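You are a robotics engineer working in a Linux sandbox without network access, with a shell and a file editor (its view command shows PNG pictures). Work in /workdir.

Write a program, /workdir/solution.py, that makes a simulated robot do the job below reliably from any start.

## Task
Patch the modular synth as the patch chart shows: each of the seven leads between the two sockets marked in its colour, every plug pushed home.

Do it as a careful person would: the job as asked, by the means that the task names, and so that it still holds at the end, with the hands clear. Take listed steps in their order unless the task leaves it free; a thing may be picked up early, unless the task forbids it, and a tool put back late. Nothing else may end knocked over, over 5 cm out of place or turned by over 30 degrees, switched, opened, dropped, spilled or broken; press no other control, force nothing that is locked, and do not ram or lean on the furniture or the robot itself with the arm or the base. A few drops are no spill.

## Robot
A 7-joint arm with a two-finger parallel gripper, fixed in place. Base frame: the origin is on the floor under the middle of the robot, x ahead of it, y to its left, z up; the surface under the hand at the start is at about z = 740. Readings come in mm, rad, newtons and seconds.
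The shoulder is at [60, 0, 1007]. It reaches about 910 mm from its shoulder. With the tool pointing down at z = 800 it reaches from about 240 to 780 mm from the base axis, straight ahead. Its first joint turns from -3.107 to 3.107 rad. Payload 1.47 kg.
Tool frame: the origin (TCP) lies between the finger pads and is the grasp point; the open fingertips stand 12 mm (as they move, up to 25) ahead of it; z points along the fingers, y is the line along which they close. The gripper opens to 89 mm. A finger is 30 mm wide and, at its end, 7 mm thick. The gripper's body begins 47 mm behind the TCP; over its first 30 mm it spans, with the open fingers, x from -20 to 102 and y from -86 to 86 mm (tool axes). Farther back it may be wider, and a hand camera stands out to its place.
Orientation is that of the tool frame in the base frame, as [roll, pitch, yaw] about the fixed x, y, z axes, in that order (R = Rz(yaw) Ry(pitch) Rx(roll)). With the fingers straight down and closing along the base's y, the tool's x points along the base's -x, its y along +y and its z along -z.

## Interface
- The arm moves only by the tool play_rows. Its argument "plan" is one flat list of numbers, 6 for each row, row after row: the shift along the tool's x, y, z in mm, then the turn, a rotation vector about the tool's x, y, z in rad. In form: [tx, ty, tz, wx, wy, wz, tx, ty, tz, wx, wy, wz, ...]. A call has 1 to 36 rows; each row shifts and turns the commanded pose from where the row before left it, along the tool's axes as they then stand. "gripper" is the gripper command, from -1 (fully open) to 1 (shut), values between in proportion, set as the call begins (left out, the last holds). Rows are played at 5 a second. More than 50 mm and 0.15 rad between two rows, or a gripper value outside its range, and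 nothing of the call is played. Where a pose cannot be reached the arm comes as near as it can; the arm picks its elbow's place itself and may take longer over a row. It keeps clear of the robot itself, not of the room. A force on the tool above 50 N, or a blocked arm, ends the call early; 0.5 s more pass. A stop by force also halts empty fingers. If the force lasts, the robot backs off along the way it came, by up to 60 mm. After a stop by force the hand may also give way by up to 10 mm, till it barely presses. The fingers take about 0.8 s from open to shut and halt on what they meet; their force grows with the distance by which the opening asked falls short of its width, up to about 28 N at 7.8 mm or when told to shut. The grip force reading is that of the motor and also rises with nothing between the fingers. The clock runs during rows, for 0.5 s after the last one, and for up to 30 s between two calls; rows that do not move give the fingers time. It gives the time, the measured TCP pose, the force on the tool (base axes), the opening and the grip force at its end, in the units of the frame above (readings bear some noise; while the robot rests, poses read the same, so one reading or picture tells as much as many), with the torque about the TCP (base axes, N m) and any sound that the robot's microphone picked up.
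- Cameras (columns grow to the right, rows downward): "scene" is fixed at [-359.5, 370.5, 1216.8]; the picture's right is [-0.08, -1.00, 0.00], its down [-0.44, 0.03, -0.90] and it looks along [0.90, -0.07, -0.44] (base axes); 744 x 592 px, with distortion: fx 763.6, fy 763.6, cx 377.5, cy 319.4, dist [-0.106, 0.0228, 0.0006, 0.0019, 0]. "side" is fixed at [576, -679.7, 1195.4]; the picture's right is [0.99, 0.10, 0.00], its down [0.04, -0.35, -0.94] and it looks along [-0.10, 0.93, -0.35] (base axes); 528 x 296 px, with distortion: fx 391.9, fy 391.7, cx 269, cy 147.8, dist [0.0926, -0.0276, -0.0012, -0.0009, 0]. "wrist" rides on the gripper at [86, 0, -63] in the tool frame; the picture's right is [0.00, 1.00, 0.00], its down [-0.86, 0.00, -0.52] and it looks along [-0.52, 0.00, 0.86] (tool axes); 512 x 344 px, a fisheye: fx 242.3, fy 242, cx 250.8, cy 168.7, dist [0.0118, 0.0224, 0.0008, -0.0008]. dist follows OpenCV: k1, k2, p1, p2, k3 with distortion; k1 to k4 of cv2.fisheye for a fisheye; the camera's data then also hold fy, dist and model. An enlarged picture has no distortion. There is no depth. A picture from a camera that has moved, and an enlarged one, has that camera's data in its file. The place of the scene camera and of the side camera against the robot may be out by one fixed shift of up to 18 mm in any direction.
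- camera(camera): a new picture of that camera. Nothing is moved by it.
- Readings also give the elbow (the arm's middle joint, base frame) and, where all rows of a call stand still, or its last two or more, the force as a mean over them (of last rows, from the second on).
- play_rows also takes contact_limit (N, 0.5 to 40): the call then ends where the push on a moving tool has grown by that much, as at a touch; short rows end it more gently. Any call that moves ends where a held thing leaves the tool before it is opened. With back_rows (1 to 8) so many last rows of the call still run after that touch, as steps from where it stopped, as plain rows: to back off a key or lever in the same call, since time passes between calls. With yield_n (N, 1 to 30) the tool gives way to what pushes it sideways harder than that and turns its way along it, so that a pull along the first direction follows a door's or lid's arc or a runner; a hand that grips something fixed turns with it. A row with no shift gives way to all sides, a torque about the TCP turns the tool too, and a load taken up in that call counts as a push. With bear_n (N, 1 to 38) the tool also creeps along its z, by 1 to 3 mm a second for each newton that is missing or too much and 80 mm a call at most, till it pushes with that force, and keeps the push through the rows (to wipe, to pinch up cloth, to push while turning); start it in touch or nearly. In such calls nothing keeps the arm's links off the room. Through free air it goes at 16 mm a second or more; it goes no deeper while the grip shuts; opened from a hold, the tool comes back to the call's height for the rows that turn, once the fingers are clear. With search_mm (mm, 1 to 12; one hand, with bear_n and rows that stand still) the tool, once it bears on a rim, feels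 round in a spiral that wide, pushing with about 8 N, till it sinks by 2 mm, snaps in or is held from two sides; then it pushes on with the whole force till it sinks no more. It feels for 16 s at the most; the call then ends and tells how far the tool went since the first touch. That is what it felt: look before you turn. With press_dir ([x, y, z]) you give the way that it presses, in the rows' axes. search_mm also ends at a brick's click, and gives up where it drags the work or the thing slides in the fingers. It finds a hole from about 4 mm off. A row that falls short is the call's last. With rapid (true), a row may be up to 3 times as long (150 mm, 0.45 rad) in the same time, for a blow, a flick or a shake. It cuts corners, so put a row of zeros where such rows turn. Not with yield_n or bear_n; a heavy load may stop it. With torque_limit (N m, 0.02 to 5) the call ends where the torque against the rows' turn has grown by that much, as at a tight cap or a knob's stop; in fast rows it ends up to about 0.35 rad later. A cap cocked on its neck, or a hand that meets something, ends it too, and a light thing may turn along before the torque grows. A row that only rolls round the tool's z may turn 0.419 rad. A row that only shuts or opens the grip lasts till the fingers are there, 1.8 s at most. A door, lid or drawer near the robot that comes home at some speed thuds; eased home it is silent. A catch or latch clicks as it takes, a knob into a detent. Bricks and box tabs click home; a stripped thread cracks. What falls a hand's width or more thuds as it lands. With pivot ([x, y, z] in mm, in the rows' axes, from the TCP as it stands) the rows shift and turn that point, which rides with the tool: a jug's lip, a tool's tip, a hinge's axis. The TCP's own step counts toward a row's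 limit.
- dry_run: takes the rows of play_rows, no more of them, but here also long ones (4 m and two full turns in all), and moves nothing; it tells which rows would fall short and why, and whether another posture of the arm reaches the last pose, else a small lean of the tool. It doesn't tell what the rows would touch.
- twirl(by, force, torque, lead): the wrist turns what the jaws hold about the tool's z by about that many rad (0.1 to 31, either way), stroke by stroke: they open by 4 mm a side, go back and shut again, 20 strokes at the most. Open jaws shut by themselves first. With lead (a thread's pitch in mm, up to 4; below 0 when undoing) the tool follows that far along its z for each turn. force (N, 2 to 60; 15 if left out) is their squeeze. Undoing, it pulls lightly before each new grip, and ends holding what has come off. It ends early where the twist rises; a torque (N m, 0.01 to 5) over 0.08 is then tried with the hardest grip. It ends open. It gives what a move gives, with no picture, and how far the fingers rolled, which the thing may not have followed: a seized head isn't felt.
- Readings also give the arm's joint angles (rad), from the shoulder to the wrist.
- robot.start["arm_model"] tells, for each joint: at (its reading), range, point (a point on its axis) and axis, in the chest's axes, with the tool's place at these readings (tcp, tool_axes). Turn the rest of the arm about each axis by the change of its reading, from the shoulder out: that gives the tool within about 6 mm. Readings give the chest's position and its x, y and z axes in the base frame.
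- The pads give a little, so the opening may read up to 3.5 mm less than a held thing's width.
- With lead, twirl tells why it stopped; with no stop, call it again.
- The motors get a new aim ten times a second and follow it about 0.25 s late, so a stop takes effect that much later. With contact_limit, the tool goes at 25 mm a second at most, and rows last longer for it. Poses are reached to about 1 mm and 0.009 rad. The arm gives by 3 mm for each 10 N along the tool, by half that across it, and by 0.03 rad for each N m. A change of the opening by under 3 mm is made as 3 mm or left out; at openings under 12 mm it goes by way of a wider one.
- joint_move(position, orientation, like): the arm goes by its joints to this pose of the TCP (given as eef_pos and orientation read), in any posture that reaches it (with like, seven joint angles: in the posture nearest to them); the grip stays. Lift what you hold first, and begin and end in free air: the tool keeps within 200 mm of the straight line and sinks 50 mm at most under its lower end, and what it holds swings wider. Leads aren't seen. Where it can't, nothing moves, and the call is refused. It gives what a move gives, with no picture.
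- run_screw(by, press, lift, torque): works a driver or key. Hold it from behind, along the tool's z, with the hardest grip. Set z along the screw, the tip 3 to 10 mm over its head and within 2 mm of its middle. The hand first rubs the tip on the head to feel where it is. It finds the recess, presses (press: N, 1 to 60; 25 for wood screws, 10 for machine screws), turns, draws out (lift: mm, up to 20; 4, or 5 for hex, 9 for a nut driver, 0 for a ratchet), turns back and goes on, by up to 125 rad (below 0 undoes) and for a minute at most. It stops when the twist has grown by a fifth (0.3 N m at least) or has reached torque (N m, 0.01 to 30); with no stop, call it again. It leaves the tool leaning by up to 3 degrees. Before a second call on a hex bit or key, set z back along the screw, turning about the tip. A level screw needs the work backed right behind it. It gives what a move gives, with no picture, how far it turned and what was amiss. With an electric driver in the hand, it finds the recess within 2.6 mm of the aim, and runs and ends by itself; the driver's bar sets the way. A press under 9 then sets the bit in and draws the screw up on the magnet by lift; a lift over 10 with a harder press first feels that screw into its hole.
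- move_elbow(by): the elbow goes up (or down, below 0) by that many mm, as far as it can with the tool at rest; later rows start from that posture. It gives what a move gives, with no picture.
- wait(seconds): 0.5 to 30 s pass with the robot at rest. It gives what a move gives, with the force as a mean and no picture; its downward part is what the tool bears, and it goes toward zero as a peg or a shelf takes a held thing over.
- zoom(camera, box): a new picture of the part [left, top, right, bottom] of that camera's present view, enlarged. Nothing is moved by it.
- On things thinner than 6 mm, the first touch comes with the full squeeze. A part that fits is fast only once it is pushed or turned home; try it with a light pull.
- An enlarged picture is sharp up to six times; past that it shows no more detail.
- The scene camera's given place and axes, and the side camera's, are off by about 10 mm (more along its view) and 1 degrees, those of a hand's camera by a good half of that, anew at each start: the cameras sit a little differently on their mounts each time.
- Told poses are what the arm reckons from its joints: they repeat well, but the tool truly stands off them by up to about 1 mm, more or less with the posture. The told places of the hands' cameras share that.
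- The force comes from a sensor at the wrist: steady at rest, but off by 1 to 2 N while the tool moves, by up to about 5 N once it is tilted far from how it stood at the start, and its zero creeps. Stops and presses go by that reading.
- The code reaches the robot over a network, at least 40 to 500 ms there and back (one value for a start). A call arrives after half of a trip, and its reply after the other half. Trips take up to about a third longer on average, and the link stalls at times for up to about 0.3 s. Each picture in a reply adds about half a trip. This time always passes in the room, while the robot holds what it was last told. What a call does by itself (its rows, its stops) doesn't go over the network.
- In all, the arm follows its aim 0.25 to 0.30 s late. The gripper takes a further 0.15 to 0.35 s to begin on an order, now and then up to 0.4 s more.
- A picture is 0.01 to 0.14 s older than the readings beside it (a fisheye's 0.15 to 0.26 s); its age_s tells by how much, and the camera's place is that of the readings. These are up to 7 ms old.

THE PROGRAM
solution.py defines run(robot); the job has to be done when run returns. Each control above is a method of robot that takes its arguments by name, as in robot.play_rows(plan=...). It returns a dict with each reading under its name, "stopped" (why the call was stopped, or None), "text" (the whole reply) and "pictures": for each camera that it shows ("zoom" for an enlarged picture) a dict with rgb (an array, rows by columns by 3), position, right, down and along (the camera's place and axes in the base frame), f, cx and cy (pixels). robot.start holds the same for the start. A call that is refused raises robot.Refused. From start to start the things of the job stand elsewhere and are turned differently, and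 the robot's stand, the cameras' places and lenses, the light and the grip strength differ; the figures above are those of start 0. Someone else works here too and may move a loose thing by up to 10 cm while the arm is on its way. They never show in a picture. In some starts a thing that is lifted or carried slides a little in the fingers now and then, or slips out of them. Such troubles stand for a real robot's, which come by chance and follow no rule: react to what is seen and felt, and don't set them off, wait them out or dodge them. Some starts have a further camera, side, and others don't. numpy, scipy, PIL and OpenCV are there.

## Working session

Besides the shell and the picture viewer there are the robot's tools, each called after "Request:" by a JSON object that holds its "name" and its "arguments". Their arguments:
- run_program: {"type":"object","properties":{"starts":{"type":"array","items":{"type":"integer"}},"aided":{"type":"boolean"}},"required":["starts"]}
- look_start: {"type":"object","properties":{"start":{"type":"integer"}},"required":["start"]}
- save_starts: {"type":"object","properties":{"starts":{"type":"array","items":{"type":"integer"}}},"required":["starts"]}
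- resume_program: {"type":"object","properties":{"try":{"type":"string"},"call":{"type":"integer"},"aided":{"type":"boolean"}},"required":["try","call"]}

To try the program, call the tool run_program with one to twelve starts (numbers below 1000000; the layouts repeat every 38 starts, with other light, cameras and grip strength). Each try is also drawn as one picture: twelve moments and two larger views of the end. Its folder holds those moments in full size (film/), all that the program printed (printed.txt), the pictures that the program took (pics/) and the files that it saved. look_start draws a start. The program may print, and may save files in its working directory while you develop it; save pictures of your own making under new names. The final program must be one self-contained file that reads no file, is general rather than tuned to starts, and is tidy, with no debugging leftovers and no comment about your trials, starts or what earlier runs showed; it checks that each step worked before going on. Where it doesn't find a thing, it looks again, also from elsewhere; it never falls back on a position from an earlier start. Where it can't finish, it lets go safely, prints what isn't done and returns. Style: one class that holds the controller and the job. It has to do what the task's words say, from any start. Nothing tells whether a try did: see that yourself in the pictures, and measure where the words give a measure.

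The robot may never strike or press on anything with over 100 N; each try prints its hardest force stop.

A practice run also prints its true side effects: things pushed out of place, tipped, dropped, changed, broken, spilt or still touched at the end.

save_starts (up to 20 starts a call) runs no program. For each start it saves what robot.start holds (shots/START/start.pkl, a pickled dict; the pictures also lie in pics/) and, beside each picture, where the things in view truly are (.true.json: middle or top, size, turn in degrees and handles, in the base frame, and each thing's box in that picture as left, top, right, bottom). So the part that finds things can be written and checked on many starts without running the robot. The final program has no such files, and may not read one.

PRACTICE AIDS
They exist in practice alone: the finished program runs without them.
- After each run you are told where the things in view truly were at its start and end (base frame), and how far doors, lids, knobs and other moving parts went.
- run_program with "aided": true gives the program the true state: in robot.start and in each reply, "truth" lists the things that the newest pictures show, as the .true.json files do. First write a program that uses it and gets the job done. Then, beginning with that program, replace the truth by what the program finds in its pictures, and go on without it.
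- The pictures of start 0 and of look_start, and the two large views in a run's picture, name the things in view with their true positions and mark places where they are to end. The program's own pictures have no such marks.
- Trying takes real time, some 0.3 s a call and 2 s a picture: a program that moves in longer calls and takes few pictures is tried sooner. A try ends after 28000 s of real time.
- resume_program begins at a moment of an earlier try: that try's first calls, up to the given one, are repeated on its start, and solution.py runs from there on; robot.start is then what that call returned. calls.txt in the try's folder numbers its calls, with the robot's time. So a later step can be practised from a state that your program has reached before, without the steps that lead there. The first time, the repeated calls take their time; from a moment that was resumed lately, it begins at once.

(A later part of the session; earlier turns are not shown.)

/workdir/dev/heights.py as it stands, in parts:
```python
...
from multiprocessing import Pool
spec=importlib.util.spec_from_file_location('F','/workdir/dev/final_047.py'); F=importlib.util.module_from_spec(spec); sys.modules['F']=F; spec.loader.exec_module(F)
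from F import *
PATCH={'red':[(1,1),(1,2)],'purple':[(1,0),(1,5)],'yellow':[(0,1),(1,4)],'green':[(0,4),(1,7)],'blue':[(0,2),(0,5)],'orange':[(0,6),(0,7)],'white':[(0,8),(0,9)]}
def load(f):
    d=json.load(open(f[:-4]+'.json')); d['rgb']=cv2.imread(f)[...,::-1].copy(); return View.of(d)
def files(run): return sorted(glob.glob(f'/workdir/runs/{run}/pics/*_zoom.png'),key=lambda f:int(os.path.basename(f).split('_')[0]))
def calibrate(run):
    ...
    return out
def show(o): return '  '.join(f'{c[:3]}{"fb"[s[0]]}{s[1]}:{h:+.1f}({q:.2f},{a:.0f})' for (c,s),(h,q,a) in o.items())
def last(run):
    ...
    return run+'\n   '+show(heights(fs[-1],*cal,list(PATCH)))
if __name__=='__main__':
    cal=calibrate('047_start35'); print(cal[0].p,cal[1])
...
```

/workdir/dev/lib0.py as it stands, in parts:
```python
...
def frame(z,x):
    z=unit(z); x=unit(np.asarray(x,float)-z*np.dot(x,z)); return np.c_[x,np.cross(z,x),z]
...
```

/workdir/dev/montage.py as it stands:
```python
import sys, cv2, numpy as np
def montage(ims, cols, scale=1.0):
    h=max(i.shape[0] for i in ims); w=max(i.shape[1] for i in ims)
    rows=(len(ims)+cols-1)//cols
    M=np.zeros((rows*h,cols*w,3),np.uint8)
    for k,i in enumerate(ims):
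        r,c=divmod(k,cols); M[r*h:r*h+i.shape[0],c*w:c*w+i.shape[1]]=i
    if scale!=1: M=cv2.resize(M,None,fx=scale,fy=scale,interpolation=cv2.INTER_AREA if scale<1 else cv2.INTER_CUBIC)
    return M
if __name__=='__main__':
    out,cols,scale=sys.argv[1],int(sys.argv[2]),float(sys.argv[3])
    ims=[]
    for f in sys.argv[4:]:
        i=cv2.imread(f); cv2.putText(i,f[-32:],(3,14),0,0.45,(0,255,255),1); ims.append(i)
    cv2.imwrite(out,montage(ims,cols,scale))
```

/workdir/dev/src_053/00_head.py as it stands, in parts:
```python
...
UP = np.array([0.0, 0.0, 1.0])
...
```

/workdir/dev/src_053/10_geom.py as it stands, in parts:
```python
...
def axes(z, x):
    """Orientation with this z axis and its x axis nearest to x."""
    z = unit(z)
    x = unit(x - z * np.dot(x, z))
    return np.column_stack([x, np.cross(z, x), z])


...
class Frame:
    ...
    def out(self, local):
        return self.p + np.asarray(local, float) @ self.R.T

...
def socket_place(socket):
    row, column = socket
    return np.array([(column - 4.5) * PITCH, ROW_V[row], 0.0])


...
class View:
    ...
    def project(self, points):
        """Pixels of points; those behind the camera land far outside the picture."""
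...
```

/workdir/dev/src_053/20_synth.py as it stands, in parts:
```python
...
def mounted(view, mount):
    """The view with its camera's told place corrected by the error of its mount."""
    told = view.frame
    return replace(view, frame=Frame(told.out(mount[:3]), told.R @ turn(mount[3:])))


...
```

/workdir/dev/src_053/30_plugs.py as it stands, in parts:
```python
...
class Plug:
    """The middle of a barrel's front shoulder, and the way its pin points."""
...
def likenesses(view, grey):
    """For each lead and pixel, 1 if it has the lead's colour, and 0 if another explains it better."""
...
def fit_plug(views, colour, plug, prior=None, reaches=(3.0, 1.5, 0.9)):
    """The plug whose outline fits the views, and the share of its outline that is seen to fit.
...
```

Request:
{"name": "run_program", "arguments": {"starts": [111,114,118,122,126]}}

```text
start 111: the program ran to its end; ended at 1522 s after 968 calls; force stops 0; side effects: none; picture: runs/053_start111/film.png
truly, at the start (base frame, mm): red patch lead middle [474.0, 339.0, 744.0]; red patch plug middle [435.0, 251.0, 745.0], turned 169.0 degrees; red patch plug middle [473.0, 238.0, 745.0], turned 180.0 degrees; yellow patch lead middle [264.0, -295.0, 742.0]; yellow patch plug middle [234.0, -200.0, 745.0], turned -173.0 degrees; yellow patch plug middle [278.0, -196.0, 745.0], turned -172.0 degrees; purple patch lead middle [499.0, -412.0, 742.0]; purple patch plug middle [466.0, -318.0, 745.0], turned -171.0 degrees; purple patch plug middle [510.0, -313.0, 745.0], turned -170.0 degrees; blue patch lead middle [301.0, 214.0, 742.0]; blue patch plug middle [319.0, 117.0, 745.0], turned -155.0 degrees; blue patch plug middle [360.0, 134.0, 745.0], turned -153.0 degrees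; green patch lead middle [514.0, 363.0, 743.0]; green patch plug middle [545.0, 258.0, 745.0], turned 34.0 degrees; green patch plug middle [627.0, 352.0, 745.0], turned 75.0 degrees; orange patch lead middle [419.0, -406.0, 742.0]
truly, at the end (base frame, mm): red patch lead middle [496.0, 63.0, 875.0]; red patch plug middle [456.0, 55.0, 803.0], turned 171.0 degrees; red patch plug middle [454.0, 90.0, 803.0], turned 135.0 degrees; yellow patch lead middle [481.0, 40.0, 871.0]; yellow patch plug middle [458.0, -15.0, 803.0], turned -25.0 degrees; yellow patch plug middle [416.0, 88.0, 803.0], turned -17.0 degrees; purple patch lead middle [490.0, 42.0, 874.0]; purple patch plug middle [460.0, -50.0, 803.0], turned 97.0 degrees; purple patch plug middle [453.0, 124.0, 803.0], turned -20.0 degrees; blue patch lead middle [427.0, -2.0, 825.0]; blue patch plug middle [417.0, 53.0, 803.0], turned 134.0 degrees; blue patch plug middle [421.0, -52.0, 804.0], turned -120.0 degrees; green patch lead middle [471.0, -48.0, 858.0]; green patch plug middle [419.0, -17.0, 803.0], turned 58.0 degrees; green patch plug middle [462.0, -120.0, 803.0], turned 111.0 degrees; orange patch lead middle [427.0, -74.0, 888.0]
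purple lead: there is no room at the purple plug
All seven leads are patched.

start 114: the program ran to its end; ended at 1261 s after 860 calls; force stops 0; side effects: none; picture: runs/053_start114/film.png
truly, at the start (base frame, mm): red patch lead middle [283.0, 505.0, 742.0]; red patch plug middle [331.0, 419.0, 745.0], turned -135.0 degrees; red patch plug middle [364.0, 448.0, 745.0], turned -135.0 degrees; yellow patch lead middle [489.0, -21.0, 742.0]; yellow patch plug middle [442.0, 67.0, 745.0], turned -162.0 degrees; yellow patch plug middle [485.0, 79.0, 745.0], turned -162.0 degrees; purple patch lead middle [802.0, -9.0, 742.0]; purple patch plug middle [735.0, 65.0, 745.0], turned -148.0 degrees; purple patch plug middle [773.0, 86.0, 745.0], turned -147.0 degrees; blue patch lead middle [153.0, 332.0, 742.0]; blue patch plug middle [233.0, 273.0, 745.0], turned -111.0 degrees; blue patch plug middle [250.0, 314.0, 745.0], turned -111.0 degrees; green patch lead middle [442.0, 588.0, 742.0]; green patch plug middle [495.0, 503.0, 745.0], turned -132.0 degrees; green patch plug middle [526.0, 534.0, 745.0], turned -132.0 degrees; orange patch lead middle [719.0, -47.0, 742.0]
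truly, at the end (base frame, mm): red patch lead middle [456.0, 336.0, 889.0]; red patch plug middle [421.0, 322.0, 803.0], turned -154.0 degrees; red patch plug middle [448.0, 299.0, 803.0], turned -121.0 degrees; yellow patch lead middle [477.0, 296.0, 879.0]; yellow patch plug middle [501.0, 252.0, 803.0], turned 50.0 degrees; yellow patch plug middle [396.0, 292.0, 803.0], turned 11.0 degrees; purple patch lead middle [477.0, 302.0, 884.0]; purple patch plug middle [527.0, 230.0, 803.0], turned 51.0 degrees; purple patch plug middle [395.0, 344.0, 803.0], turned 12.0 degrees; blue patch lead middle [484.0, 257.0, 888.0]; blue patch plug middle [422.0, 269.0, 803.0], turned -153.0 degrees; blue patch plug middle [502.0, 200.0, 803.0], turned -112.0 degrees; green patch lead middle [540.0, 229.0, 889.0]; green patch plug middle [475.0, 223.0, 803.0], turned -166.0 degrees; green patch plug middle [580.0, 184.0, 803.0], turned -100.0 degrees; orange patch lead middle [519.0, 210.0, 866.0]
All seven leads are patched.

start 118: the program ran to its end; ended at 1158 s after 877 calls; force stops 0; side effects: none; picture: runs/053_start118/film.png
truly, at the start (base frame, mm): red patch lead middle [287.0, 536.0, 744.0]; red patch plug middle [320.0, 442.0, 746.0], turned -146.0 degrees; red patch plug middle [358.0, 466.0, 745.0], turned 32.0 degrees; yellow patch lead middle [549.0, -33.0, 742.0]; yellow patch plug middle [493.0, 49.0, 745.0], turned -156.0 degrees; yellow patch plug middle [534.0, 65.0, 745.0], turned -155.0 degrees; purple patch lead middle [813.0, 36.0, 742.0]; purple patch plug middle [721.0, 76.0, 745.0], turned -124.0 degrees; purple patch plug middle [747.0, 111.0, 745.0], turned -123.0 degrees; blue patch lead middle [298.0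, 239.0, 742.0]; blue patch plug middle [368.0, 169.0, 745.0], turned -119.0 degrees; blue patch plug middle [392.0, 206.0, 745.0], turned -120.0 degrees; green patch lead middle [415.0, 639.0, 742.0]; green patch plug middle [403.0, 540.0, 745.0], turned -171.0 degrees; green patch plug middle [447.0, 545.0, 745.0], turned -171.0 degrees; orange patch lead middle [731.0, -46.0, 742.0]
truly, at the end (base frame, mm): red patch lead middle [479.0, 337.0, 888.0]; red patch plug middle [447.0, 320.0, 803.0], turned -163.0 degrees; red patch plug middle [472.0, 296.0, 803.0], turned -130.0 degrees; yellow patch lead middle [500.0, 295.0, 878.0]; yellow patch plug middle [523.0, 248.0, 803.0], turned 49.0 degrees; yellow patch plug middle [420.0, 292.0, 803.0], turned 17.0 degrees; purple patch lead middle [503.0, 303.0, 882.0]; purple patch plug middle [548.0, 224.0, 803.0], turned 70.0 degrees; purple patch plug middle [421.0, 344.0, 803.0], turned 24.0 degrees; blue patch lead middle [500.0, 252.0, 892.0]; blue patch plug middle [445.0, 268.0, 803.0], turned -164.0 degrees; blue patch plug middle [522.0, 196.0, 803.0], turned -114.0 degrees; green patch lead middle [563.0, 216.0, 892.0]; green patch plug middle [496.0, 220.0, 803.0], turned -171.0 degrees; green patch plug middle [599.0, 176.0, 803.0], turned -92.0 degrees; orange patch lead middle [569.0, 180.0, 896.0]
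All seven leads are patched.

start 122: the program ran to its end; ended at 1356 s after 935 calls; force stops 0; side effects: none; picture: runs/053_start122/film.png
truly, at the start (base frame, mm): red patch lead middle [515.0, 184.0, 742.0]; red patch plug middle [482.0, 90.0, 745.0], turned 175.0 degrees; red patch plug middle [525.0, 85.0, 745.0], turned 175.0 degrees; yellow patch lead middle [318.0, -362.0, 742.0]; yellow patch plug middle [270.0, -274.0, 745.0], turned -162.0 degrees; yellow patch plug middle [313.0, -262.0, 745.0], turned -161.0 degrees; purple patch lead middle [511.0, -578.0, 743.0]; purple patch plug middle [521.0, -479.0, 745.0], turned -109.0 degrees; purple patch plug middle [564.0, -492.0, 745.0], turned -180.0 degrees; blue patch lead middle [374.0, 20.0, 742.0]; blue patch plug middle [319.0, -62.0, 745.0], turned 161.0 degrees; blue patch plug middle [360.0, -78.0, 745.0], turned 160.0 degrees; green patch lead middle [592.0, 183.0, 742.0]; green patch plug middle [593.0, 83.0, 745.0], turned -163.0 degrees; green patch plug middle [636.0, 93.0, 745.0], turned -163.0 degrees; orange patch lead middle [530.0, -508.0, 743.0]
truly, at the end (base frame, mm): red patch lead middle [528.0, -74.0, 887.0]; red patch plug middle [491.0, -58.0, 803.0], turned 150.0 degrees; red patch plug middle [492.0, -93.0, 803.0], turned -165.0 degrees; yellow patch lead middle [512.0, -115.0, 876.0]; yellow patch plug middle [492.0, -163.0, 803.0], turned 20.0 degrees; yellow patch plug middle [452.0, -59.0, 803.0], turned -38.0 degrees; purple patch lead middle [517.0, -112.0, 882.0]; purple patch plug middle [493.0, -198.0, 803.0], turned 22.0 degrees; purple patch plug middle [491.0, -23.0, 803.0], turned -90.0 degrees; blue patch lead middle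 [474.0, -141.0, 893.0]; blue patch plug middle [453.0, -94.0, 803.0], turned -151.0 degrees; blue patch plug middle [454.0, -199.0, 803.0], turned -159.0 degrees; green patch lead middle [496.0, -216.0, 892.0]; green patch plug middle [453.0, -164.0, 803.0], turned 134.0 degrees; green patch plug middle [493.0, -268.0, 803.0], turned -152.0 degrees; orange patch lead middle [455.0, -243.0, 895.0]
All seven leads are patched.

start 126: the program ran to its end; ended at 1639 s after 915 calls; force stops 0; side effects: none; picture: runs/053_start126/film.png
truly, at the start (base frame, mm): red patch lead middle [404.0, 239.0, 742.0]; red patch plug middle [413.0, 141.0, 745.0], turned -159.0 degrees; red patch plug middle [455.0, 154.0, 745.0], turned -160.0 degrees; yellow patch lead middle [244.0, -307.0, 742.0]; yellow patch plug middle [266.0, -209.0, 745.0], turned 157.0 degrees; yellow patch plug middle [306.0, -228.0, 745.0], turned 158.0 degrees; purple patch lead middle [503.0, -485.0, 742.0]; purple patch plug middle [474.0, -390.0, 745.0], turned -174.0 degrees; purple patch plug middle [518.0, -387.0, 745.0], turned -173.0 degrees; blue patch lead middle [232.0, 91.0, 742.0]; blue patch plug middle [243.0, -8.0, 745.0], turned -158.0 degrees; blue patch plug middle [285.0, 7.0, 745.0], turned -158.0 degrees; green patch lead middle [512.0, 200.0, 742.0]; green patch plug middle [490.0, 103.0, 745.0], turned -177.0 degrees; green patch plug middle [534.0, 103.0, 745.0], turned -177.0 degrees; orange patch lead middle [407.0, -493.0, 742.0]
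truly, at the end (base frame, mm): red patch lead middle [471.0, -51.0, 888.0]; red patch plug middle [437.0, -29.0, 803.0], turned 155.0 degrees; red patch plug middle [435.0, -64.0, 803.0], turned -175.0 degrees; yellow patch lead middle [437.0, -63.0, 833.0]; yellow patch plug middle [431.0, -134.0, 803.0], turned 102.0 degrees; yellow patch plug middle [398.0, -27.0, 803.0], turned 47.0 degrees; purple patch lead middle [460.0, -81.0, 882.0]; purple patch plug middle [429.0, -169.0, 803.0], turned 37.0 degrees; purple patch plug middle [439.0, 6.0, 803.0], turned -31.0 degrees; blue patch lead middle [435.0, -113.0, 877.0]; blue patch plug middle [396.0, -61.0, 803.0], turned -156.0 degrees; blue patch plug middle [390.0, -166.0, 803.0], turned -149.0 degrees; green patch lead middle [451.0, -175.0, 875.0]; green patch plug middle [392.0, -131.0, 803.0], turned 136.0 degrees; green patch plug middle [425.0, -238.0, 803.0], turned -163.0 degrees; orange patch lead middle [405.0, -201.0, 892.0]
All seven leads are patched.
```

```bash
cd /workdir && cmp solution.py dev/final_053.py && for s in 111 114 118 122 126; do echo $s $(ls runs/053_start$s/pics/*_zoom.png | wc -l) $(grep -c zoom runs/053_start$s/calls.txt); tail -62 runs/053_start$s/calls.txt | awk '{printf "%s:%s ", $1, substr($4,1,1)}'; echo; ls runs/053_start$s/pics/*_zoom.png | sed 's/.*\///; s/_.*//' | sort -n | tail -50 | tr '\n' ' '; echo; done; ls runs/053_start111/film
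```

```text
111 214 214
884:p 885:p 886:j 887:j 888:p 889:z 890:j 891:j 892:j 893:p 894:z 895:z 896:z 897:z 898:z 899:z 900:z 901:z 902:z 903:z 904:z 905:z 906:z 907:z 908:z 909:j 910:p 911:z 912:z 913:z 914:z 915:z 916:z 917:z 918:z 919:z 920:z 921:z 922:z 923:z 924:z 925:z 926:j 927:p 928:z 929:z 930:z 931:z 932:z 933:z 934:z 935:z 936:z 937:z 938:z 939:z 940:z 941:z 942:z 943:j 944:p 945:z 
954 955 961 976 981 982 983 984 985 986 987 988 989 990 991 992 993 994 995 998 999 1000 1001 1002 1003 1004 1005 1006 1007 1008 1009 1010 1011 1012 1016 1017 1018 1019 1020 1021 1022 1023 1024 1025 1026 1027 1028 1029 1030 1033 
114 182 182
796:z 797:p 798:p 799:p 800:p 801:p 802:z 803:p 804:p 805:p 806:p 807:p 808:p 809:p 810:p 811:p 812:p 813:p 814:p 815:j 816:j 817:j 818:j 819:p 820:z 821:j 822:p 823:z 824:z 825:z 826:z 827:z 828:z 829:z 830:z 831:z 832:z 833:z 834:z 835:z 836:z 837:z 838:j 839:p 840:z 841:z 842:z 843:z 844:z 845:z 846:z 847:z 848:z 849:z 850:z 851:z 852:z 853:z 854:z 855:j 856:p 857:z 
770 773 778 794 796 797 803 809 828 833 837 840 843 847 856 858 859 865 884 887 888 889 890 891 892 893 894 895 896 897 898 899 900 901 904 905 906 907 908 909 910 911 912 913 914 915 916 917 918 921 
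118 190 190
812:z 813:z 814:p 815:p 816:p 817:p 818:p 819:z 820:p 821:p 822:p 823:p 824:p 825:p 826:p 827:p 828:p 829:p 830:p 831:j 832:j 833:j 834:j 835:p 836:z 837:j 838:p 839:z 840:z 841:z 842:z 843:z 844:z 845:z 846:z 847:z 848:z 849:z 850:z 851:z 852:z 853:z 854:j 855:p 856:z 857:z 858:z 859:z 860:z 861:z 862:z 863:z 864:z 865:z 866:z 867:z 868:z 869:z 870:z 871:j 872:p 873:z 
795 798 803 817 819 820 826 844 847 852 855 858 861 865 872 875 876 882 899 902 903 904 905 906 907 908 909 910 911 912 913 914 915 916 919 920 921 922 923 924 925 926 927 928 929 930 931 932 933 936 
122 200 200
870:p 871:p 872:p 873:p 874:z 875:p 876:p 877:p 878:p 879:p 880:p 881:p 882:p 883:p 884:p 885:p 886:p 887:p 888:p 889:j 890:j 891:j 892:j 893:p 894:z 895:j 896:p 897:z 898:z 899:z 900:z 901:z 902:z 903:z 904:z 905:z 906:z 907:z 908:z 909:z 910:z 911:z 912:j 913:p 914:z 915:z 916:z 917:z 918:z 919:z 920:z 921:z 922:z 923:z 924:z 925:z 926:z 927:z 928:z 929:j 930:p 931:z 
852 855 860 876 878 879 883 899 902 907 911 914 917 921 930 932 933 939 960 963 964 965 966 967 968 969 970 971 972 973 974 975 976 977 980 981 982 983 984 985 986 987 988 989 990 991 992 993 994 997 
126 208 208
840:p 841:p 842:j 843:j 844:j 845:p 846:z 847:j 848:j 849:p 850:z 851:z 852:z 853:z 854:z 855:z 856:z 857:z 858:z 859:z 860:z 861:z 862:z 863:z 864:z 865:j 866:p 867:z 868:z 869:z 870:z 871:z 872:z 873:z 874:z 875:z 876:z 877:z 878:z 879:z 880:z 881:z 882:j 883:p 884:z 885:z 886:z 887:z 888:z 889:z 890:z 891:z 892:z 893:z 894:z 895:z 896:z 897:z 898:z 899:j 900:p 901:z 
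898 899 906 923 927 928 929 930 931 932 933 934 935 936 937 938 939 940 941 944 945 946 947 948 949 950 951 952 953 954 955 956 957 958 961 962 963 964 965 966 967 968 969 970 972 973 974 975 976 979 
00_0s.png
01_48s.png
02_97s.png
03_140s.png
04_220s.png
05_359s.png
06_551s.png
07_719s.png
08_888s.png
09_1041s.png
10_1293s.png
11_1522s.png
```

View /workdir/runs/053_start111/film.png

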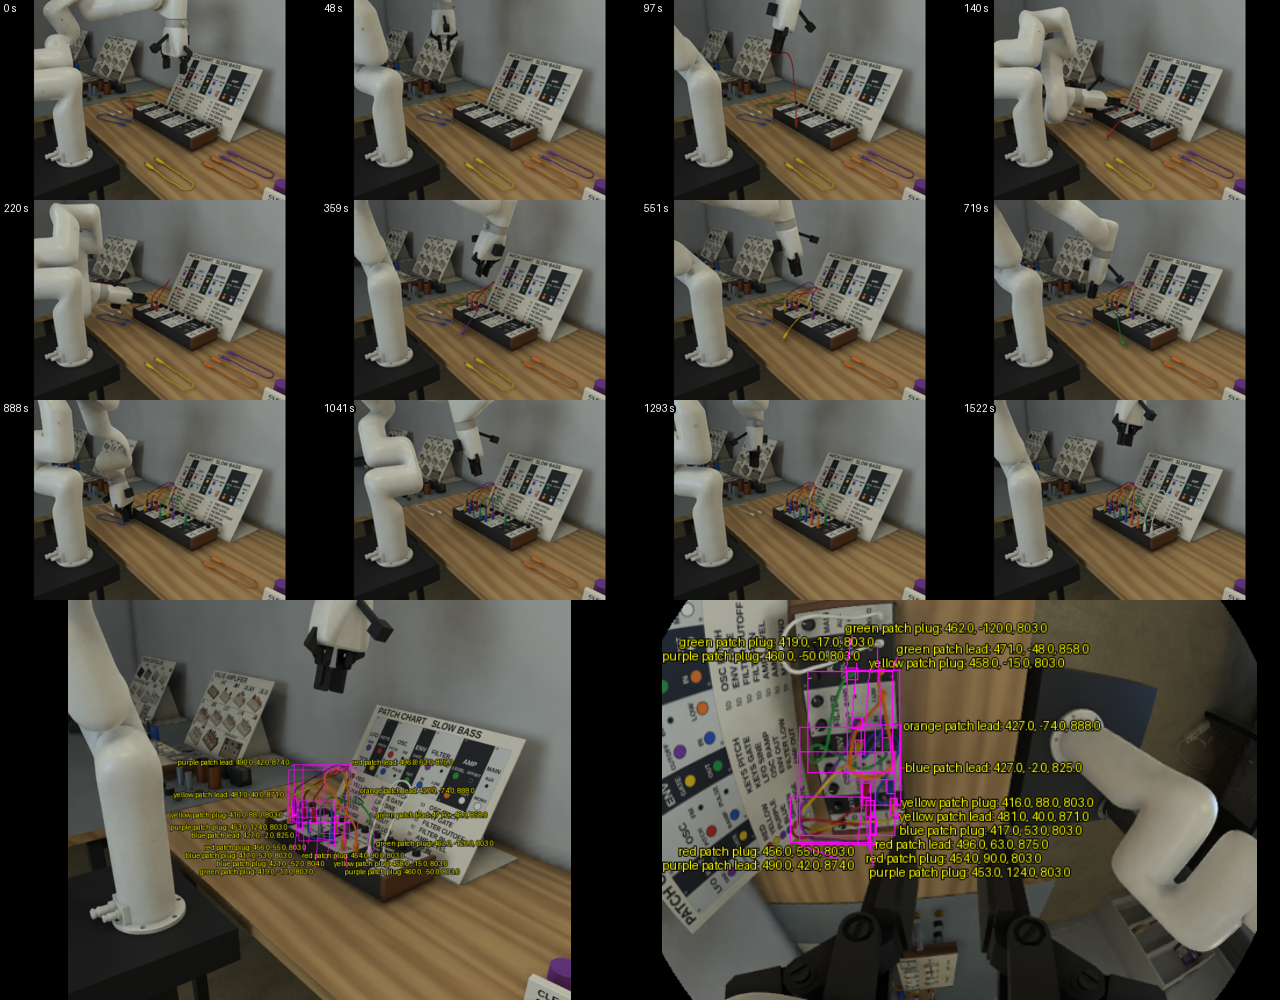

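```bash
cd /workdir && cat > dev/verify.py <<'E'
"""verify.py OUT.png RUN... : heights of all plugs from the last slanted close-ups, and crops of orange and white"""
import sys; sys.path.insert(0,'/workdir/dev')
from heights import *
from montage import montage
def measure(run):
    synth,mount,grey=calibrate(run); fs=files(run)[-50:-1]
    res={}; crops={}; groups=[]; last=None
    for f in fs:
        v=mounted(load(f),mount)
        if last is None or np.linalg.norm(v.frame.p-last)>3: groups.append([])
        last=v.frame.p; groups[-1].append((f,v))
    for g in groups:
        if len(g)<12: continue
        hs={}
        for f,v in g[1:]:
            v.likes=likenesses(v,grey); mid=np.array(v.rgb.shape[1::-1])/2
            c,s=min(((c,s) for c in PATCH for s in PATCH[c]),key=lambda t:np.linalg.norm(v.project(synth.out(socket_place(t[1]))+18*UP)-mid))
            place=synth.out(socket_place(s)); toward=axes(UP,v.frame.p-place)
            p,share=fit_plug([v],c,Plug(place+3*UP,-UP),lambda p:np.r_[((p.p-place)@toward)[:2]/[0.1,1.0],(p.a+UP)/0.004])
            if share>0.7: hs[c,s]=p.p[2]-place[2]
            px=v.project(place+np.outer([-6,14,34],UP)); r=int(0.75*np.linalg.norm(px[2]-px[0]))+12
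            d=px[2]-px[0]; ang=np.degrees(np.arctan2(d[0],-d[1]))
            M=cv2.getRotationMatrix2D(tuple(px[1]),ang,100/r); M[:,2]+=np.array([80,100])-px[1]
            im=cv2.warpAffine(v.rgb[...,::-1].copy(),M,(160,200),flags=cv2.INTER_CUBIC)
            im=np.clip(im*(150/max(60,grey.mean())),0,255).astype(np.uint8)
            crops.setdefault((c,s),[]).append((share,im))
        m=np.median(list(hs.values())) if hs else 0
        for k,h in hs.items(): res.setdefault(k,[]).append(h-m)
    line=run+'  '+'  '.join(f'{c[:3]}{"fb"[s[0]]}{s[1]}:'+('/'.join(f'{h:+.1f}' for h in res.get((c,s),[])) or '?') for c in PATCH for s in PATCH[c])
    return line,crops
if __name__=='__main__':
    with Pool(2) as P: out=P.map(measure,sys.argv[2:])
    rows=[]
    for run,(line,crops) in zip(sys.argv[2:],out):
        print(line); row=[]
        for c,s in [('blue',(0,5))]+[(c,s) for c in('orange','white') for s in PATCH[c]]:
            ims=[im for _,im in sorted(crops.get((c,s),[]),key=lambda t:-t[0])][:2]
            ims+=[np.zeros((200,160,3),np.uint8)]*(2-len(ims))
            for im in ims:
                im=im.copy(); cv2.putText(im,f'{run[9:]} {c[:3]} f{s[1]}',(2,12),0,0.42,(0,255,255),1); row.append(im)
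        rows.append(np.hstack(row))
    cv2.imwrite(sys.argv[1],np.vstack(rows))
E
tail -8 dev/montage.py; sed -i '/^from montage/d' dev/verify.py; time python3 dev/verify.py /tmp/m115.png 053_start111 053_start114 053_start118 053_start122 053_start126
```

```text
    if scale!=1: M=cv2.resize(M,None,fx=scale,fy=scale,interpolation=cv2.INTER_AREA if scale<1 else cv2.INTER_CUBIC)
    return M
if __name__=='__main__':
    out,cols,scale=sys.argv[1],int(sys.argv[2]),float(sys.argv[3])
    ims=[]
    for f in sys.argv[4:]:
        i=cv2.imread(f); cv2.putText(i,f[-32:],(3,14),0,0.45,(0,255,255),1); ims.append(i)
    cv2.imwrite(out,montage(ims,cols,scale))
053_start111  redb1:?  redb2:?  purb0:-0.1/-0.8  purb5:-0.1  yelf1:+0.1  yelb4:+0.0  gref4:+0.1/-0.3  greb7:+0.1/-0.0/-0.0  bluf2:+0.0/-0.6  bluf5:+0.4/+0.0  oraf6:-0.2/-0.2  oraf7:+0.5/+0.1/+0.1  whif8:-0.1/+0.1/+0.2  whif9:-0.2
053_start114  redb1:+0.2  redb2:-0.1  purb0:-0.6  purb5:-0.5/-0.6  yelf1:+0.1  yelb4:-0.5  gref4:+0.1/-0.1  greb7:+0.1  bluf2:-0.2  bluf5:-0.3/-0.4  oraf6:-0.5/+0.1  oraf7:+0.3/+1.0  whif8:+0.1/+1.1  whif9:+1.8
053_start118  redb1:+0.1  redb2:-0.0  purb0:-0.5  purb5:-0.7/-0.3  yelf1:+0.1  yelb4:+0.0/-0.1  gref4:+0.1  greb7:+0.1  bluf2:-0.2  bluf5:-0.3  oraf6:-0.3/+0.1  oraf7:+0.1  whif8:+0.2  whif9:+0.7
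053_start122  redb1:+0.2  redb2:-0.1  purb0:-0.4  purb5:-0.5/+0.0  yelf1:+0.0  yelb4:+0.2  gref4:+0.1/+0.0  greb7:+0.2  bluf2:-0.3  bluf5:-0.1  oraf6:+0.2/-0.0  oraf7:+0.4/-0.0  whif8:+0.5/-0.2  whif9:-0.4
053_start126  redb1:-0.8  redb2:-1.1  purb0:?  purb5:-0.6  yelf1:+0.2  yelb4:-0.1  gref4:-0.4  greb7:-0.1/+0.6  bluf2:-0.6  bluf5:-0.0/-0.3/-0.2  oraf6:+0.0  oraf7:+0.7/+0.4/+0.0  whif8:+0.3/+0.3/+0.2  whif9:+0.7/+0.7
real	0m24.667s
user	0m39.404s
sys	0m2.030s
```

View /tmp/m115.png

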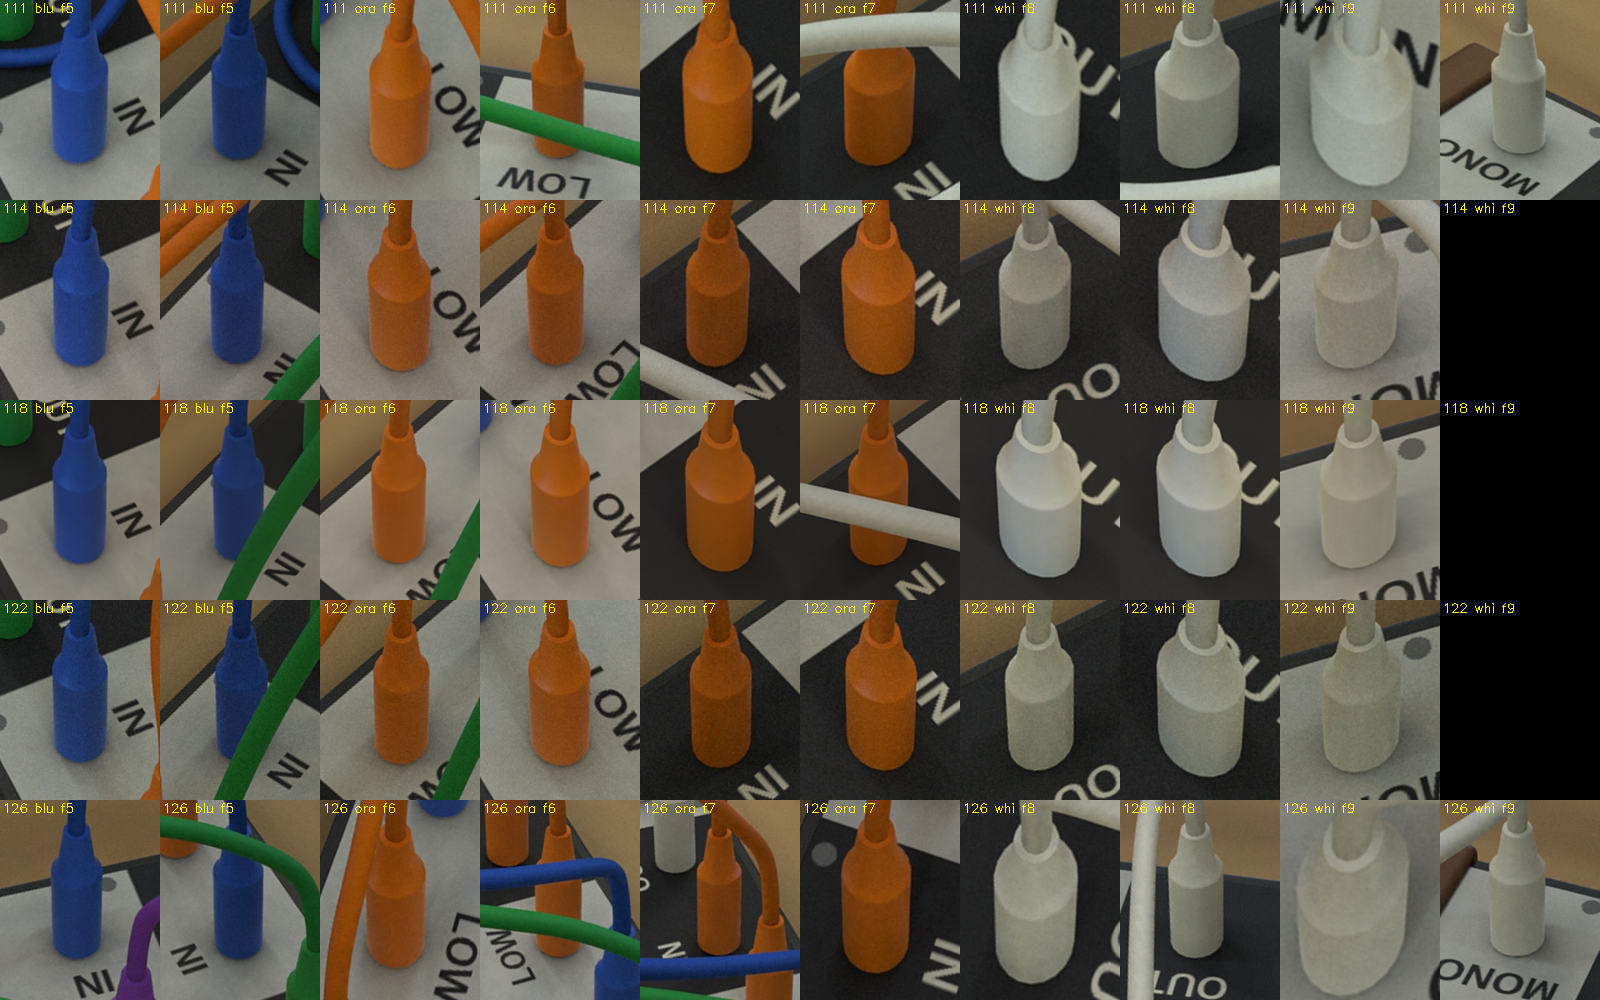

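Request:
{"name": "run_program", "arguments": {"starts": [130,134,138,142,146]}}

```text
start 130: the program ran to its end; ended at 1356 s after 1018 calls; force stops 0; side effects: none; picture: runs/054_start130/film.png
truly, at the start (base frame, mm): red patch lead middle [169.0, 641.0, 742.0]; red patch plug middle [206.0, 549.0, 745.0], turned -142.0 degrees; red patch plug middle [242.0, 574.0, 745.0], turned -145.0 degrees; yellow patch lead middle [464.0, 197.0, 742.0]; yellow patch plug middle [365.0, 213.0, 745.0], turned -111.0 degrees; yellow patch plug middle [382.0, 254.0, 745.0], turned -104.0 degrees; purple patch lead middle [694.0, 120.0, 743.0]; purple patch plug middle [638.0, 212.0, 745.0], turned -159.0 degrees; purple patch plug middle [683.0, 211.0, 745.0], turned -151.0 degrees; blue patch lead middle [106.0, 356.0, 742.0]; blue patch plug middle [197.0, 317.0, 745.0], turned -98.0 degrees; blue patch plug middle [205.0, 360.0, 745.0], turned -98.0 degrees; green patch lead middle [200.0, 690.0, 742.0]; green patch plug middle [256.0, 607.0, 745.0], turned -131.0 degrees; green patch plug middle [286.0, 640.0, 745.0], turned -131.0 degrees; orange patch lead middle [660.0, 94.0, 744.0]
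truly, at the end (base frame, mm): red patch lead middle [369.0, 469.0, 878.0]; red patch plug middle [336.0, 442.0, 803.0], turned -174.0 degrees; red patch plug middle [360.0, 416.0, 803.0], turned -115.0 degrees; yellow patch lead middle [384.0, 413.0, 869.0]; yellow patch plug middle [308.0, 415.0, 803.0], turned 103.0 degrees; yellow patch plug middle [409.0, 365.0, 803.0], turned 48.0 degrees; purple patch lead middle [392.0, 424.0, 880.0]; purple patch plug middle [432.0, 340.0, 803.0], turned 75.0 degrees; purple patch plug middle [312.0, 467.0, 803.0], turned 2.0 degrees; blue patch lead middle [372.0, 382.0, 865.0]; blue patch plug middle [332.0, 389.0, 803.0], turned 168.0 degrees; blue patch plug middle [404.0, 313.0, 803.0], turned -104.0 degrees; green patch lead middle [450.0, 339.0, 886.0]; green patch plug middle [380.0, 338.0, 803.0], turned -164.0 degrees; green patch plug middle [481.0, 289.0, 803.0], turned -85.0 degrees; orange patch lead middle [453.0, 296.0, 893.0]
orange lead: the fingers did not close on the orange plug's barrel
All seven leads are patched.

start 134: the program ran to its end; ended at 1396 s after 873 calls; force stops 0; side effects: none; picture: runs/054_start134/film.png
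truly, at the start (base frame, mm): red patch lead middle [453.0, 202.0, 742.0]; red patch plug middle [478.0, 106.0, 745.0], turned -149.0 degrees; red patch plug middle [517.0, 126.0, 745.0], turned -150.0 degrees; yellow patch lead middle [390.0, -371.0, 742.0]; yellow patch plug middle [345.0, -286.0, 745.0], turned -159.0 degrees; yellow patch plug middle [386.0, -270.0, 745.0], turned -161.0 degrees; purple patch lead middle [541.0, -524.0, 742.0]; purple patch plug middle [522.0, -426.0, 745.0], turned -180.0 degrees; purple patch plug middle [566.0, -427.0, 745.0], turned -179.0 degrees; blue patch lead middle [296.0, 60.0, 742.0]; blue patch plug middle [336.0, -31.0, 745.0], turned -140.0 degrees; blue patch plug middle [372.0, -5.0, 745.0], turned -141.0 degrees; green patch lead middle [642.0, 217.0, 742.0]; green patch plug middle [599.0, 126.0, 745.0], turned 171.0 degrees; green patch plug middle [642.0, 117.0, 745.0], turned 171.0 degrees; orange patch lead middle [474.0, -512.0, 742.0]
truly, at the end (base frame, mm): red patch lead middle [563.0, -41.0, 889.0]; red patch plug middle [529.0, -26.0, 803.0], turned 160.0 degrees; red patch plug middle [529.0, -61.0, 803.0], turned -160.0 degrees; yellow patch lead middle [550.0, -85.0, 876.0]; yellow patch plug middle [531.0, -131.0, 803.0], turned 5.0 degrees; yellow patch plug middle [490.0, -27.0, 803.0], turned -25.0 degrees; purple patch lead middle [554.0, -77.0, 884.0]; purple patch plug middle [531.0, -166.0, 803.0], turned 44.0 degrees; purple patch plug middle [528.0, 9.0, 803.0], turned -30.0 degrees; blue patch lead middle [518.0, -110.0, 891.0]; blue patch plug middle [490.0, -61.0, 803.0], turned 168.0 degrees; blue patch plug middle [492.0, -166.0, 803.0], turned -158.0 degrees; green patch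 lead middle [544.0, -181.0, 886.0]; green patch plug middle [492.0, -131.0, 803.0], turned 145.0 degrees; green patch plug middle [533.0, -236.0, 803.0], turned -149.0 degrees; orange patch lead middle [533.0, -206.0, 881.0]
All seven leads are patched.

start 138: the program ran to its end; ended at 2748 s after 1666 calls; force stops 0; side effects: none; picture: runs/054_start138/film.png
truly, at the start (base frame, mm): red patch lead middle [456.0, 326.0, 742.0]; red patch plug middle [462.0, 227.0, 745.0], turned -161.0 degrees; red patch plug middle [504.0, 240.0, 745.0], turned -161.0 degrees; yellow patch lead middle [371.0, -362.0, 742.0]; yellow patch plug middle [349.0, -265.0, 745.0], turned -180.0 degrees; yellow patch plug middle [393.0, -264.0, 745.0], turned 96.0 degrees; purple patch lead middle [489.0, -418.0, 742.0]; purple patch plug middle [524.0, -323.0, 745.0], turned 150.0 degrees; purple patch plug middle [548.0, -344.0, 745.0], turned 162.0 degrees; blue patch lead middle [422.0, 104.0, 742.0]; blue patch plug middle [358.0, 28.0, 745.0], turned 154.0 degrees; blue patch plug middle [397.0, 7.0, 745.0], turned 128.0 degrees; green patch lead middle [599.0, 319.0, 742.0]; green patch plug middle [555.0, 230.0, 745.0], turned 170.0 degrees; green patch plug middle [598.0, 219.0, 745.0], turned 170.0 degrees; orange patch lead middle [393.0, -402.0, 744.0]
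truly, at the end (base frame, mm): red patch lead middle [539.0, 82.0, 890.0]; red patch plug middle [509.0, 87.0, 803.0], turned 170.0 degrees; red patch plug middle [510.0, 52.0, 803.0], turned -157.0 degrees; yellow patch lead middle [526.0, 39.0, 884.0]; yellow patch plug middle [511.0, -18.0, 803.0], turned -19.0 degrees; yellow patch plug middle [470.0, 86.0, 803.0], turned -21.0 degrees; purple patch lead middle [532.0, 37.0, 885.0]; purple patch plug middle [512.0, -53.0, 803.0], turned 35.0 degrees; purple patch plug middle [508.0, 122.0, 803.0], turned -10.0 degrees; blue patch lead middle [493.0, 9.0, 877.0]; blue patch plug middle [473.0, -54.0, 803.0], turned -170.0 degrees; blue patch plug middle [471.0, 51.0, 803.0], turned 163.0 degrees; green patch lead middle [517.0, -71.0, 892.0]; green patch plug middle [472.0, -19.0, 803.0], turned 157.0 degrees; green patch plug middle [514.0, -123.0, 803.0], turned -145.0 degrees; orange patch lead middle [457.0, -40.0, 821.0]
orange lead: the orange plug is not seen where it was
orange lead: the fingers met something beside the orange plug
orange lead: the fingers did not close on the orange plug's barrel
orange lead: the fingers met something beside the orange plug
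orange lead: the fingers did not close on the orange plug's barrel
orange lead: the fingers did not close on the orange plug's barrel
white lead: the fingers did not close on the white plug's barrel
white lead: the fingers did not close on the white plug's barrel
orange lead: the fingers did not close on the orange plug's barrel
orange lead: the fingers did not close on the orange plug's barrel
orange lead: the orange plug did not find its socket
orange lead: the plug has turned in the fingers
orange lead: the fingers did not close on the orange plug's barrel
orange lead: the orange plug did not go home
orange lead: the plug did not stay in its socket
orange lead: the orange plug did not go home
Not done: orange

start 142: the program ran to its end; ended at 1164 s after 897 calls; force stops 0; side effects: none; picture: runs/054_start142/film.png
truly, at the start (base frame, mm): red patch lead middle [574.0, -149.0, 742.0]; red patch plug middle [484.0, -191.0, 745.0], turned 131.0 degrees; red patch plug middle [511.0, -225.0, 745.0], turned 130.0 degrees; yellow patch lead middle [42.0, -470.0, 742.0]; yellow patch plug middle [102.0, -390.0, 745.0], turned 133.0 degrees; yellow patch plug middle [131.0, -424.0, 745.0], turned 134.0 degrees; purple patch lead middle [116.0, -708.0, 742.0]; purple patch plug middle [163.0, -620.0, 745.0], turned 141.0 degrees; purple patch plug middle [196.0, -649.0, 745.0], turned 142.0 degrees; blue patch lead middle [373.0, -20.0, 742.0]; blue patch plug middle [309.0, -96.0, 745.0], turned 155.0 degrees; blue patch plug middle [348.0, -116.0, 745.0], turned 155.0 degrees; green patch lead middle [675.0, -231.0, 742.0]; green patch plug middle [598.0, -295.0, 745.0], turned 146.0 degrees; green patch plug middle [633.0, -322.0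, 745.0], turned 146.0 degrees; orange patch lead middle [48.0, -577.0, 742.0]
truly, at the end (base frame, mm): red patch lead middle [450.0, -329.0, 882.0]; red patch plug middle [426.0, -297.0, 803.0], turned 76.0 degrees; red patch plug middle [401.0, -322.0, 803.0], turned 158.0 degrees; yellow patch lead middle [404.0, -343.0, 882.0]; yellow patch plug middle [352.0, -372.0, 803.0], turned -68.0 degrees; yellow patch plug middle [398.0, -269.0, 803.0], turned -72.0 degrees; purple patch lead middle [407.0, -349.0, 884.0]; purple patch plug middle [328.0, -397.0, 803.0], turned -13.0 degrees; purple patch plug middle [450.0, -272.0, 803.0], turned -56.0 degrees; blue patch lead middle [358.0, -349.0, 890.0]; blue patch plug middle [373.0, -294.0, 803.0], turned 125.0 degrees; blue patch plug middle [300.0, -369.0, 803.0], turned 164.0 degrees; green patch lead middle [334.0, -413.0, 884.0]; green patch plug middle [324.0, -344.0, 803.0], turned 114.0 degrees; green patch plug middle [279.0, -447.0, 803.0], turned 158.0 degrees; orange patch lead middle [294.0, -430.0, 886.0]
All seven leads are patched.

start 146: the program ran to its end; ended at 1222 s after 908 calls; force stops 0; side effects: none; picture: runs/054_start146/film.png
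truly, at the start (base frame, mm): red patch lead middle [343.0, 556.0, 742.0]; red patch plug middle [389.0, 469.0, 745.0], turned -136.0 degrees; red patch plug middle [423.0, 498.0, 745.0], turned -137.0 degrees; yellow patch lead middle [632.0, 137.0, 742.0]; yellow patch plug middle [533.0, 143.0, 745.0], turned -104.0 degrees; yellow patch plug middle [545.0, 186.0, 745.0], turned -103.0 degrees; purple patch lead middle [874.0, 79.0, 742.0]; purple patch plug middle [800.0, 146.0, 745.0], turned -142.0 degrees; purple patch plug middle [836.0, 172.0, 745.0], turned -141.0 degrees; blue patch lead middle [299.0, 313.0, 742.0]; blue patch plug middle [356.0, 232.0, 745.0], turned -129.0 degrees; blue patch plug middle [385.0, 265.0, 745.0], turned -129.0 degrees; green patch lead middle [363.0, 638.0, 742.0]; green patch plug middle [440.0, 575.0, 745.0], turned -113.0 degrees; green patch plug middle [459.0, 614.0, 745.0], turned -113.0 degrees; orange patch lead middle [796.0, -11.0, 742.0]
truly, at the end (base frame, mm): red patch lead middle [558.0, 445.0, 887.0]; red patch plug middle [522.0, 431.0, 803.0], turned -159.0 degrees; red patch plug middle [547.0, 406.0, 803.0], turned -136.0 degrees; yellow patch lead middle [574.0, 404.0, 878.0]; yellow patch plug middle [596.0, 356.0, 803.0], turned 46.0 degrees; yellow patch plug middle [495.0, 403.0, 803.0], turned 15.0 degrees; purple patch lead middle [578.0, 411.0, 882.0]; purple patch plug middle [621.0, 331.0, 803.0], turned 75.0 degrees; purple patch plug middle [498.0, 455.0, 803.0], turned 4.0 degrees; blue patch lead middle [574.0, 362.0, 890.0]; blue patch plug middle [519.0, 378.0, 803.0], turned -176.0 degrees; blue patch plug middle [593.0, 304.0, 803.0], turned -107.0 degrees; green patch lead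 middle [636.0, 323.0, 891.0]; green patch plug middle [568.0, 329.0, 803.0], turned -162.0 degrees; green patch plug middle [670.0, 282.0, 803.0], turned -105.0 degrees; orange patch lead middle [654.0, 304.0, 878.0]
All seven leads are patched.
```

```bash
cd /workdir && python3 dev/verify.py /tmp/m116.png 054_start130 054_start134 054_start138 054_start142 054_start146; cat runs/054_start138/printed.txt | head -30; ls runs/054_start138/film
```

```text
054_start130  redb1:+0.5/+0.0  redb2:?  purb0:-0.2  purb5:?  yelf1:+0.6  yelb4:?  gref4:-0.0  greb7:?  bluf2:-0.5/+0.2  bluf5:-0.9  oraf6:?  oraf7:?  whif8:?  whif9:?
054_start134  redb1:+0.2/+0.2  redb2:-0.0  purb0:-0.4/-0.0  purb5:-0.3  yelf1:-0.0/+0.2/+0.0  yelb4:+0.0  gref4:+0.1/+0.0  greb7:+0.2/+0.4  bluf2:-0.5/-0.2/-0.6  bluf5:-0.3/-0.2  oraf6:-0.2/-0.2/-0.3  oraf7:+0.1/-0.0/+0.0  whif8:+0.1/+0.6  whif9:+0.9/+0.0
054_start138  redb1:+5.1/+0.8  redb2:?  purb0:+0.0  purb5:?  yelf1:+4.7/+0.3  yelb4:+1.0  gref4:+0.0/+0.8  greb7:-0.7  bluf2:+0.2  bluf5:-0.0  oraf6:-1.4/-0.4/-0.5  oraf7:?  whif8:+0.0/-1.0  whif9:-1.8/-1.4
054_start142  redb1:+0.0  redb2:+0.0  purb0:?  purb5:-0.4/-0.2  yelf1:+0.4  yelb4:-0.3/+0.2  gref4:+0.1  greb7:-0.0  bluf2:-0.2  bluf5:-0.2/+0.0  oraf6:+0.1  oraf7:+0.0  whif8:+0.3  whif9:-0.1
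054_start146  redb1:+0.1/+0.2/-0.1  redb2:-0.2  purb0:-0.5/-0.6/+0.2  purb5:?  yelf1:+0.0/+0.1/+0.4  yelb4:-0.0/+0.0  gref4:+0.1/+0.3  greb7:+0.1/-0.2  bluf2:-0.4/-0.4  bluf5:-0.3/-0.4  oraf6:-0.2/-0.2  oraf7:+0.2/+0.1  whif8:+0.4/-0.1  whif9:+0.2
orange lead: the orange plug is not seen where it was
orange lead: the fingers met something beside the orange plug
orange lead: the fingers did not close on the orange plug's barrel
orange lead: the fingers met something beside the orange plug
orange lead: the fingers did not close on the orange plug's barrel
orange lead: the fingers did not close on the orange plug's barrel
white lead: the fingers did not close on the white plug's barrel
white lead: the fingers did not close on the white plug's barrel
orange lead: the fingers did not close on the orange plug's barrel
orange lead: the fingers did not close on the orange plug's barrel
orange lead: the orange plug did not find its socket
orange lead: the plug has turned in the fingers
orange lead: the fingers did not close on the orange plug's barrel
orange lead: the orange plug did not go home
orange lead: the plug did not stay in its socket
orange lead: the orange plug did not go home
Not done: orange
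00_0s.png
01_79s.png
02_133s.png
03_255s.png
04_490s.png
05_675s.png
06_928s.png
07_1140s.png
08_1571s.png
09_2152s.png
10_2391s.png
11_2748s.png
```

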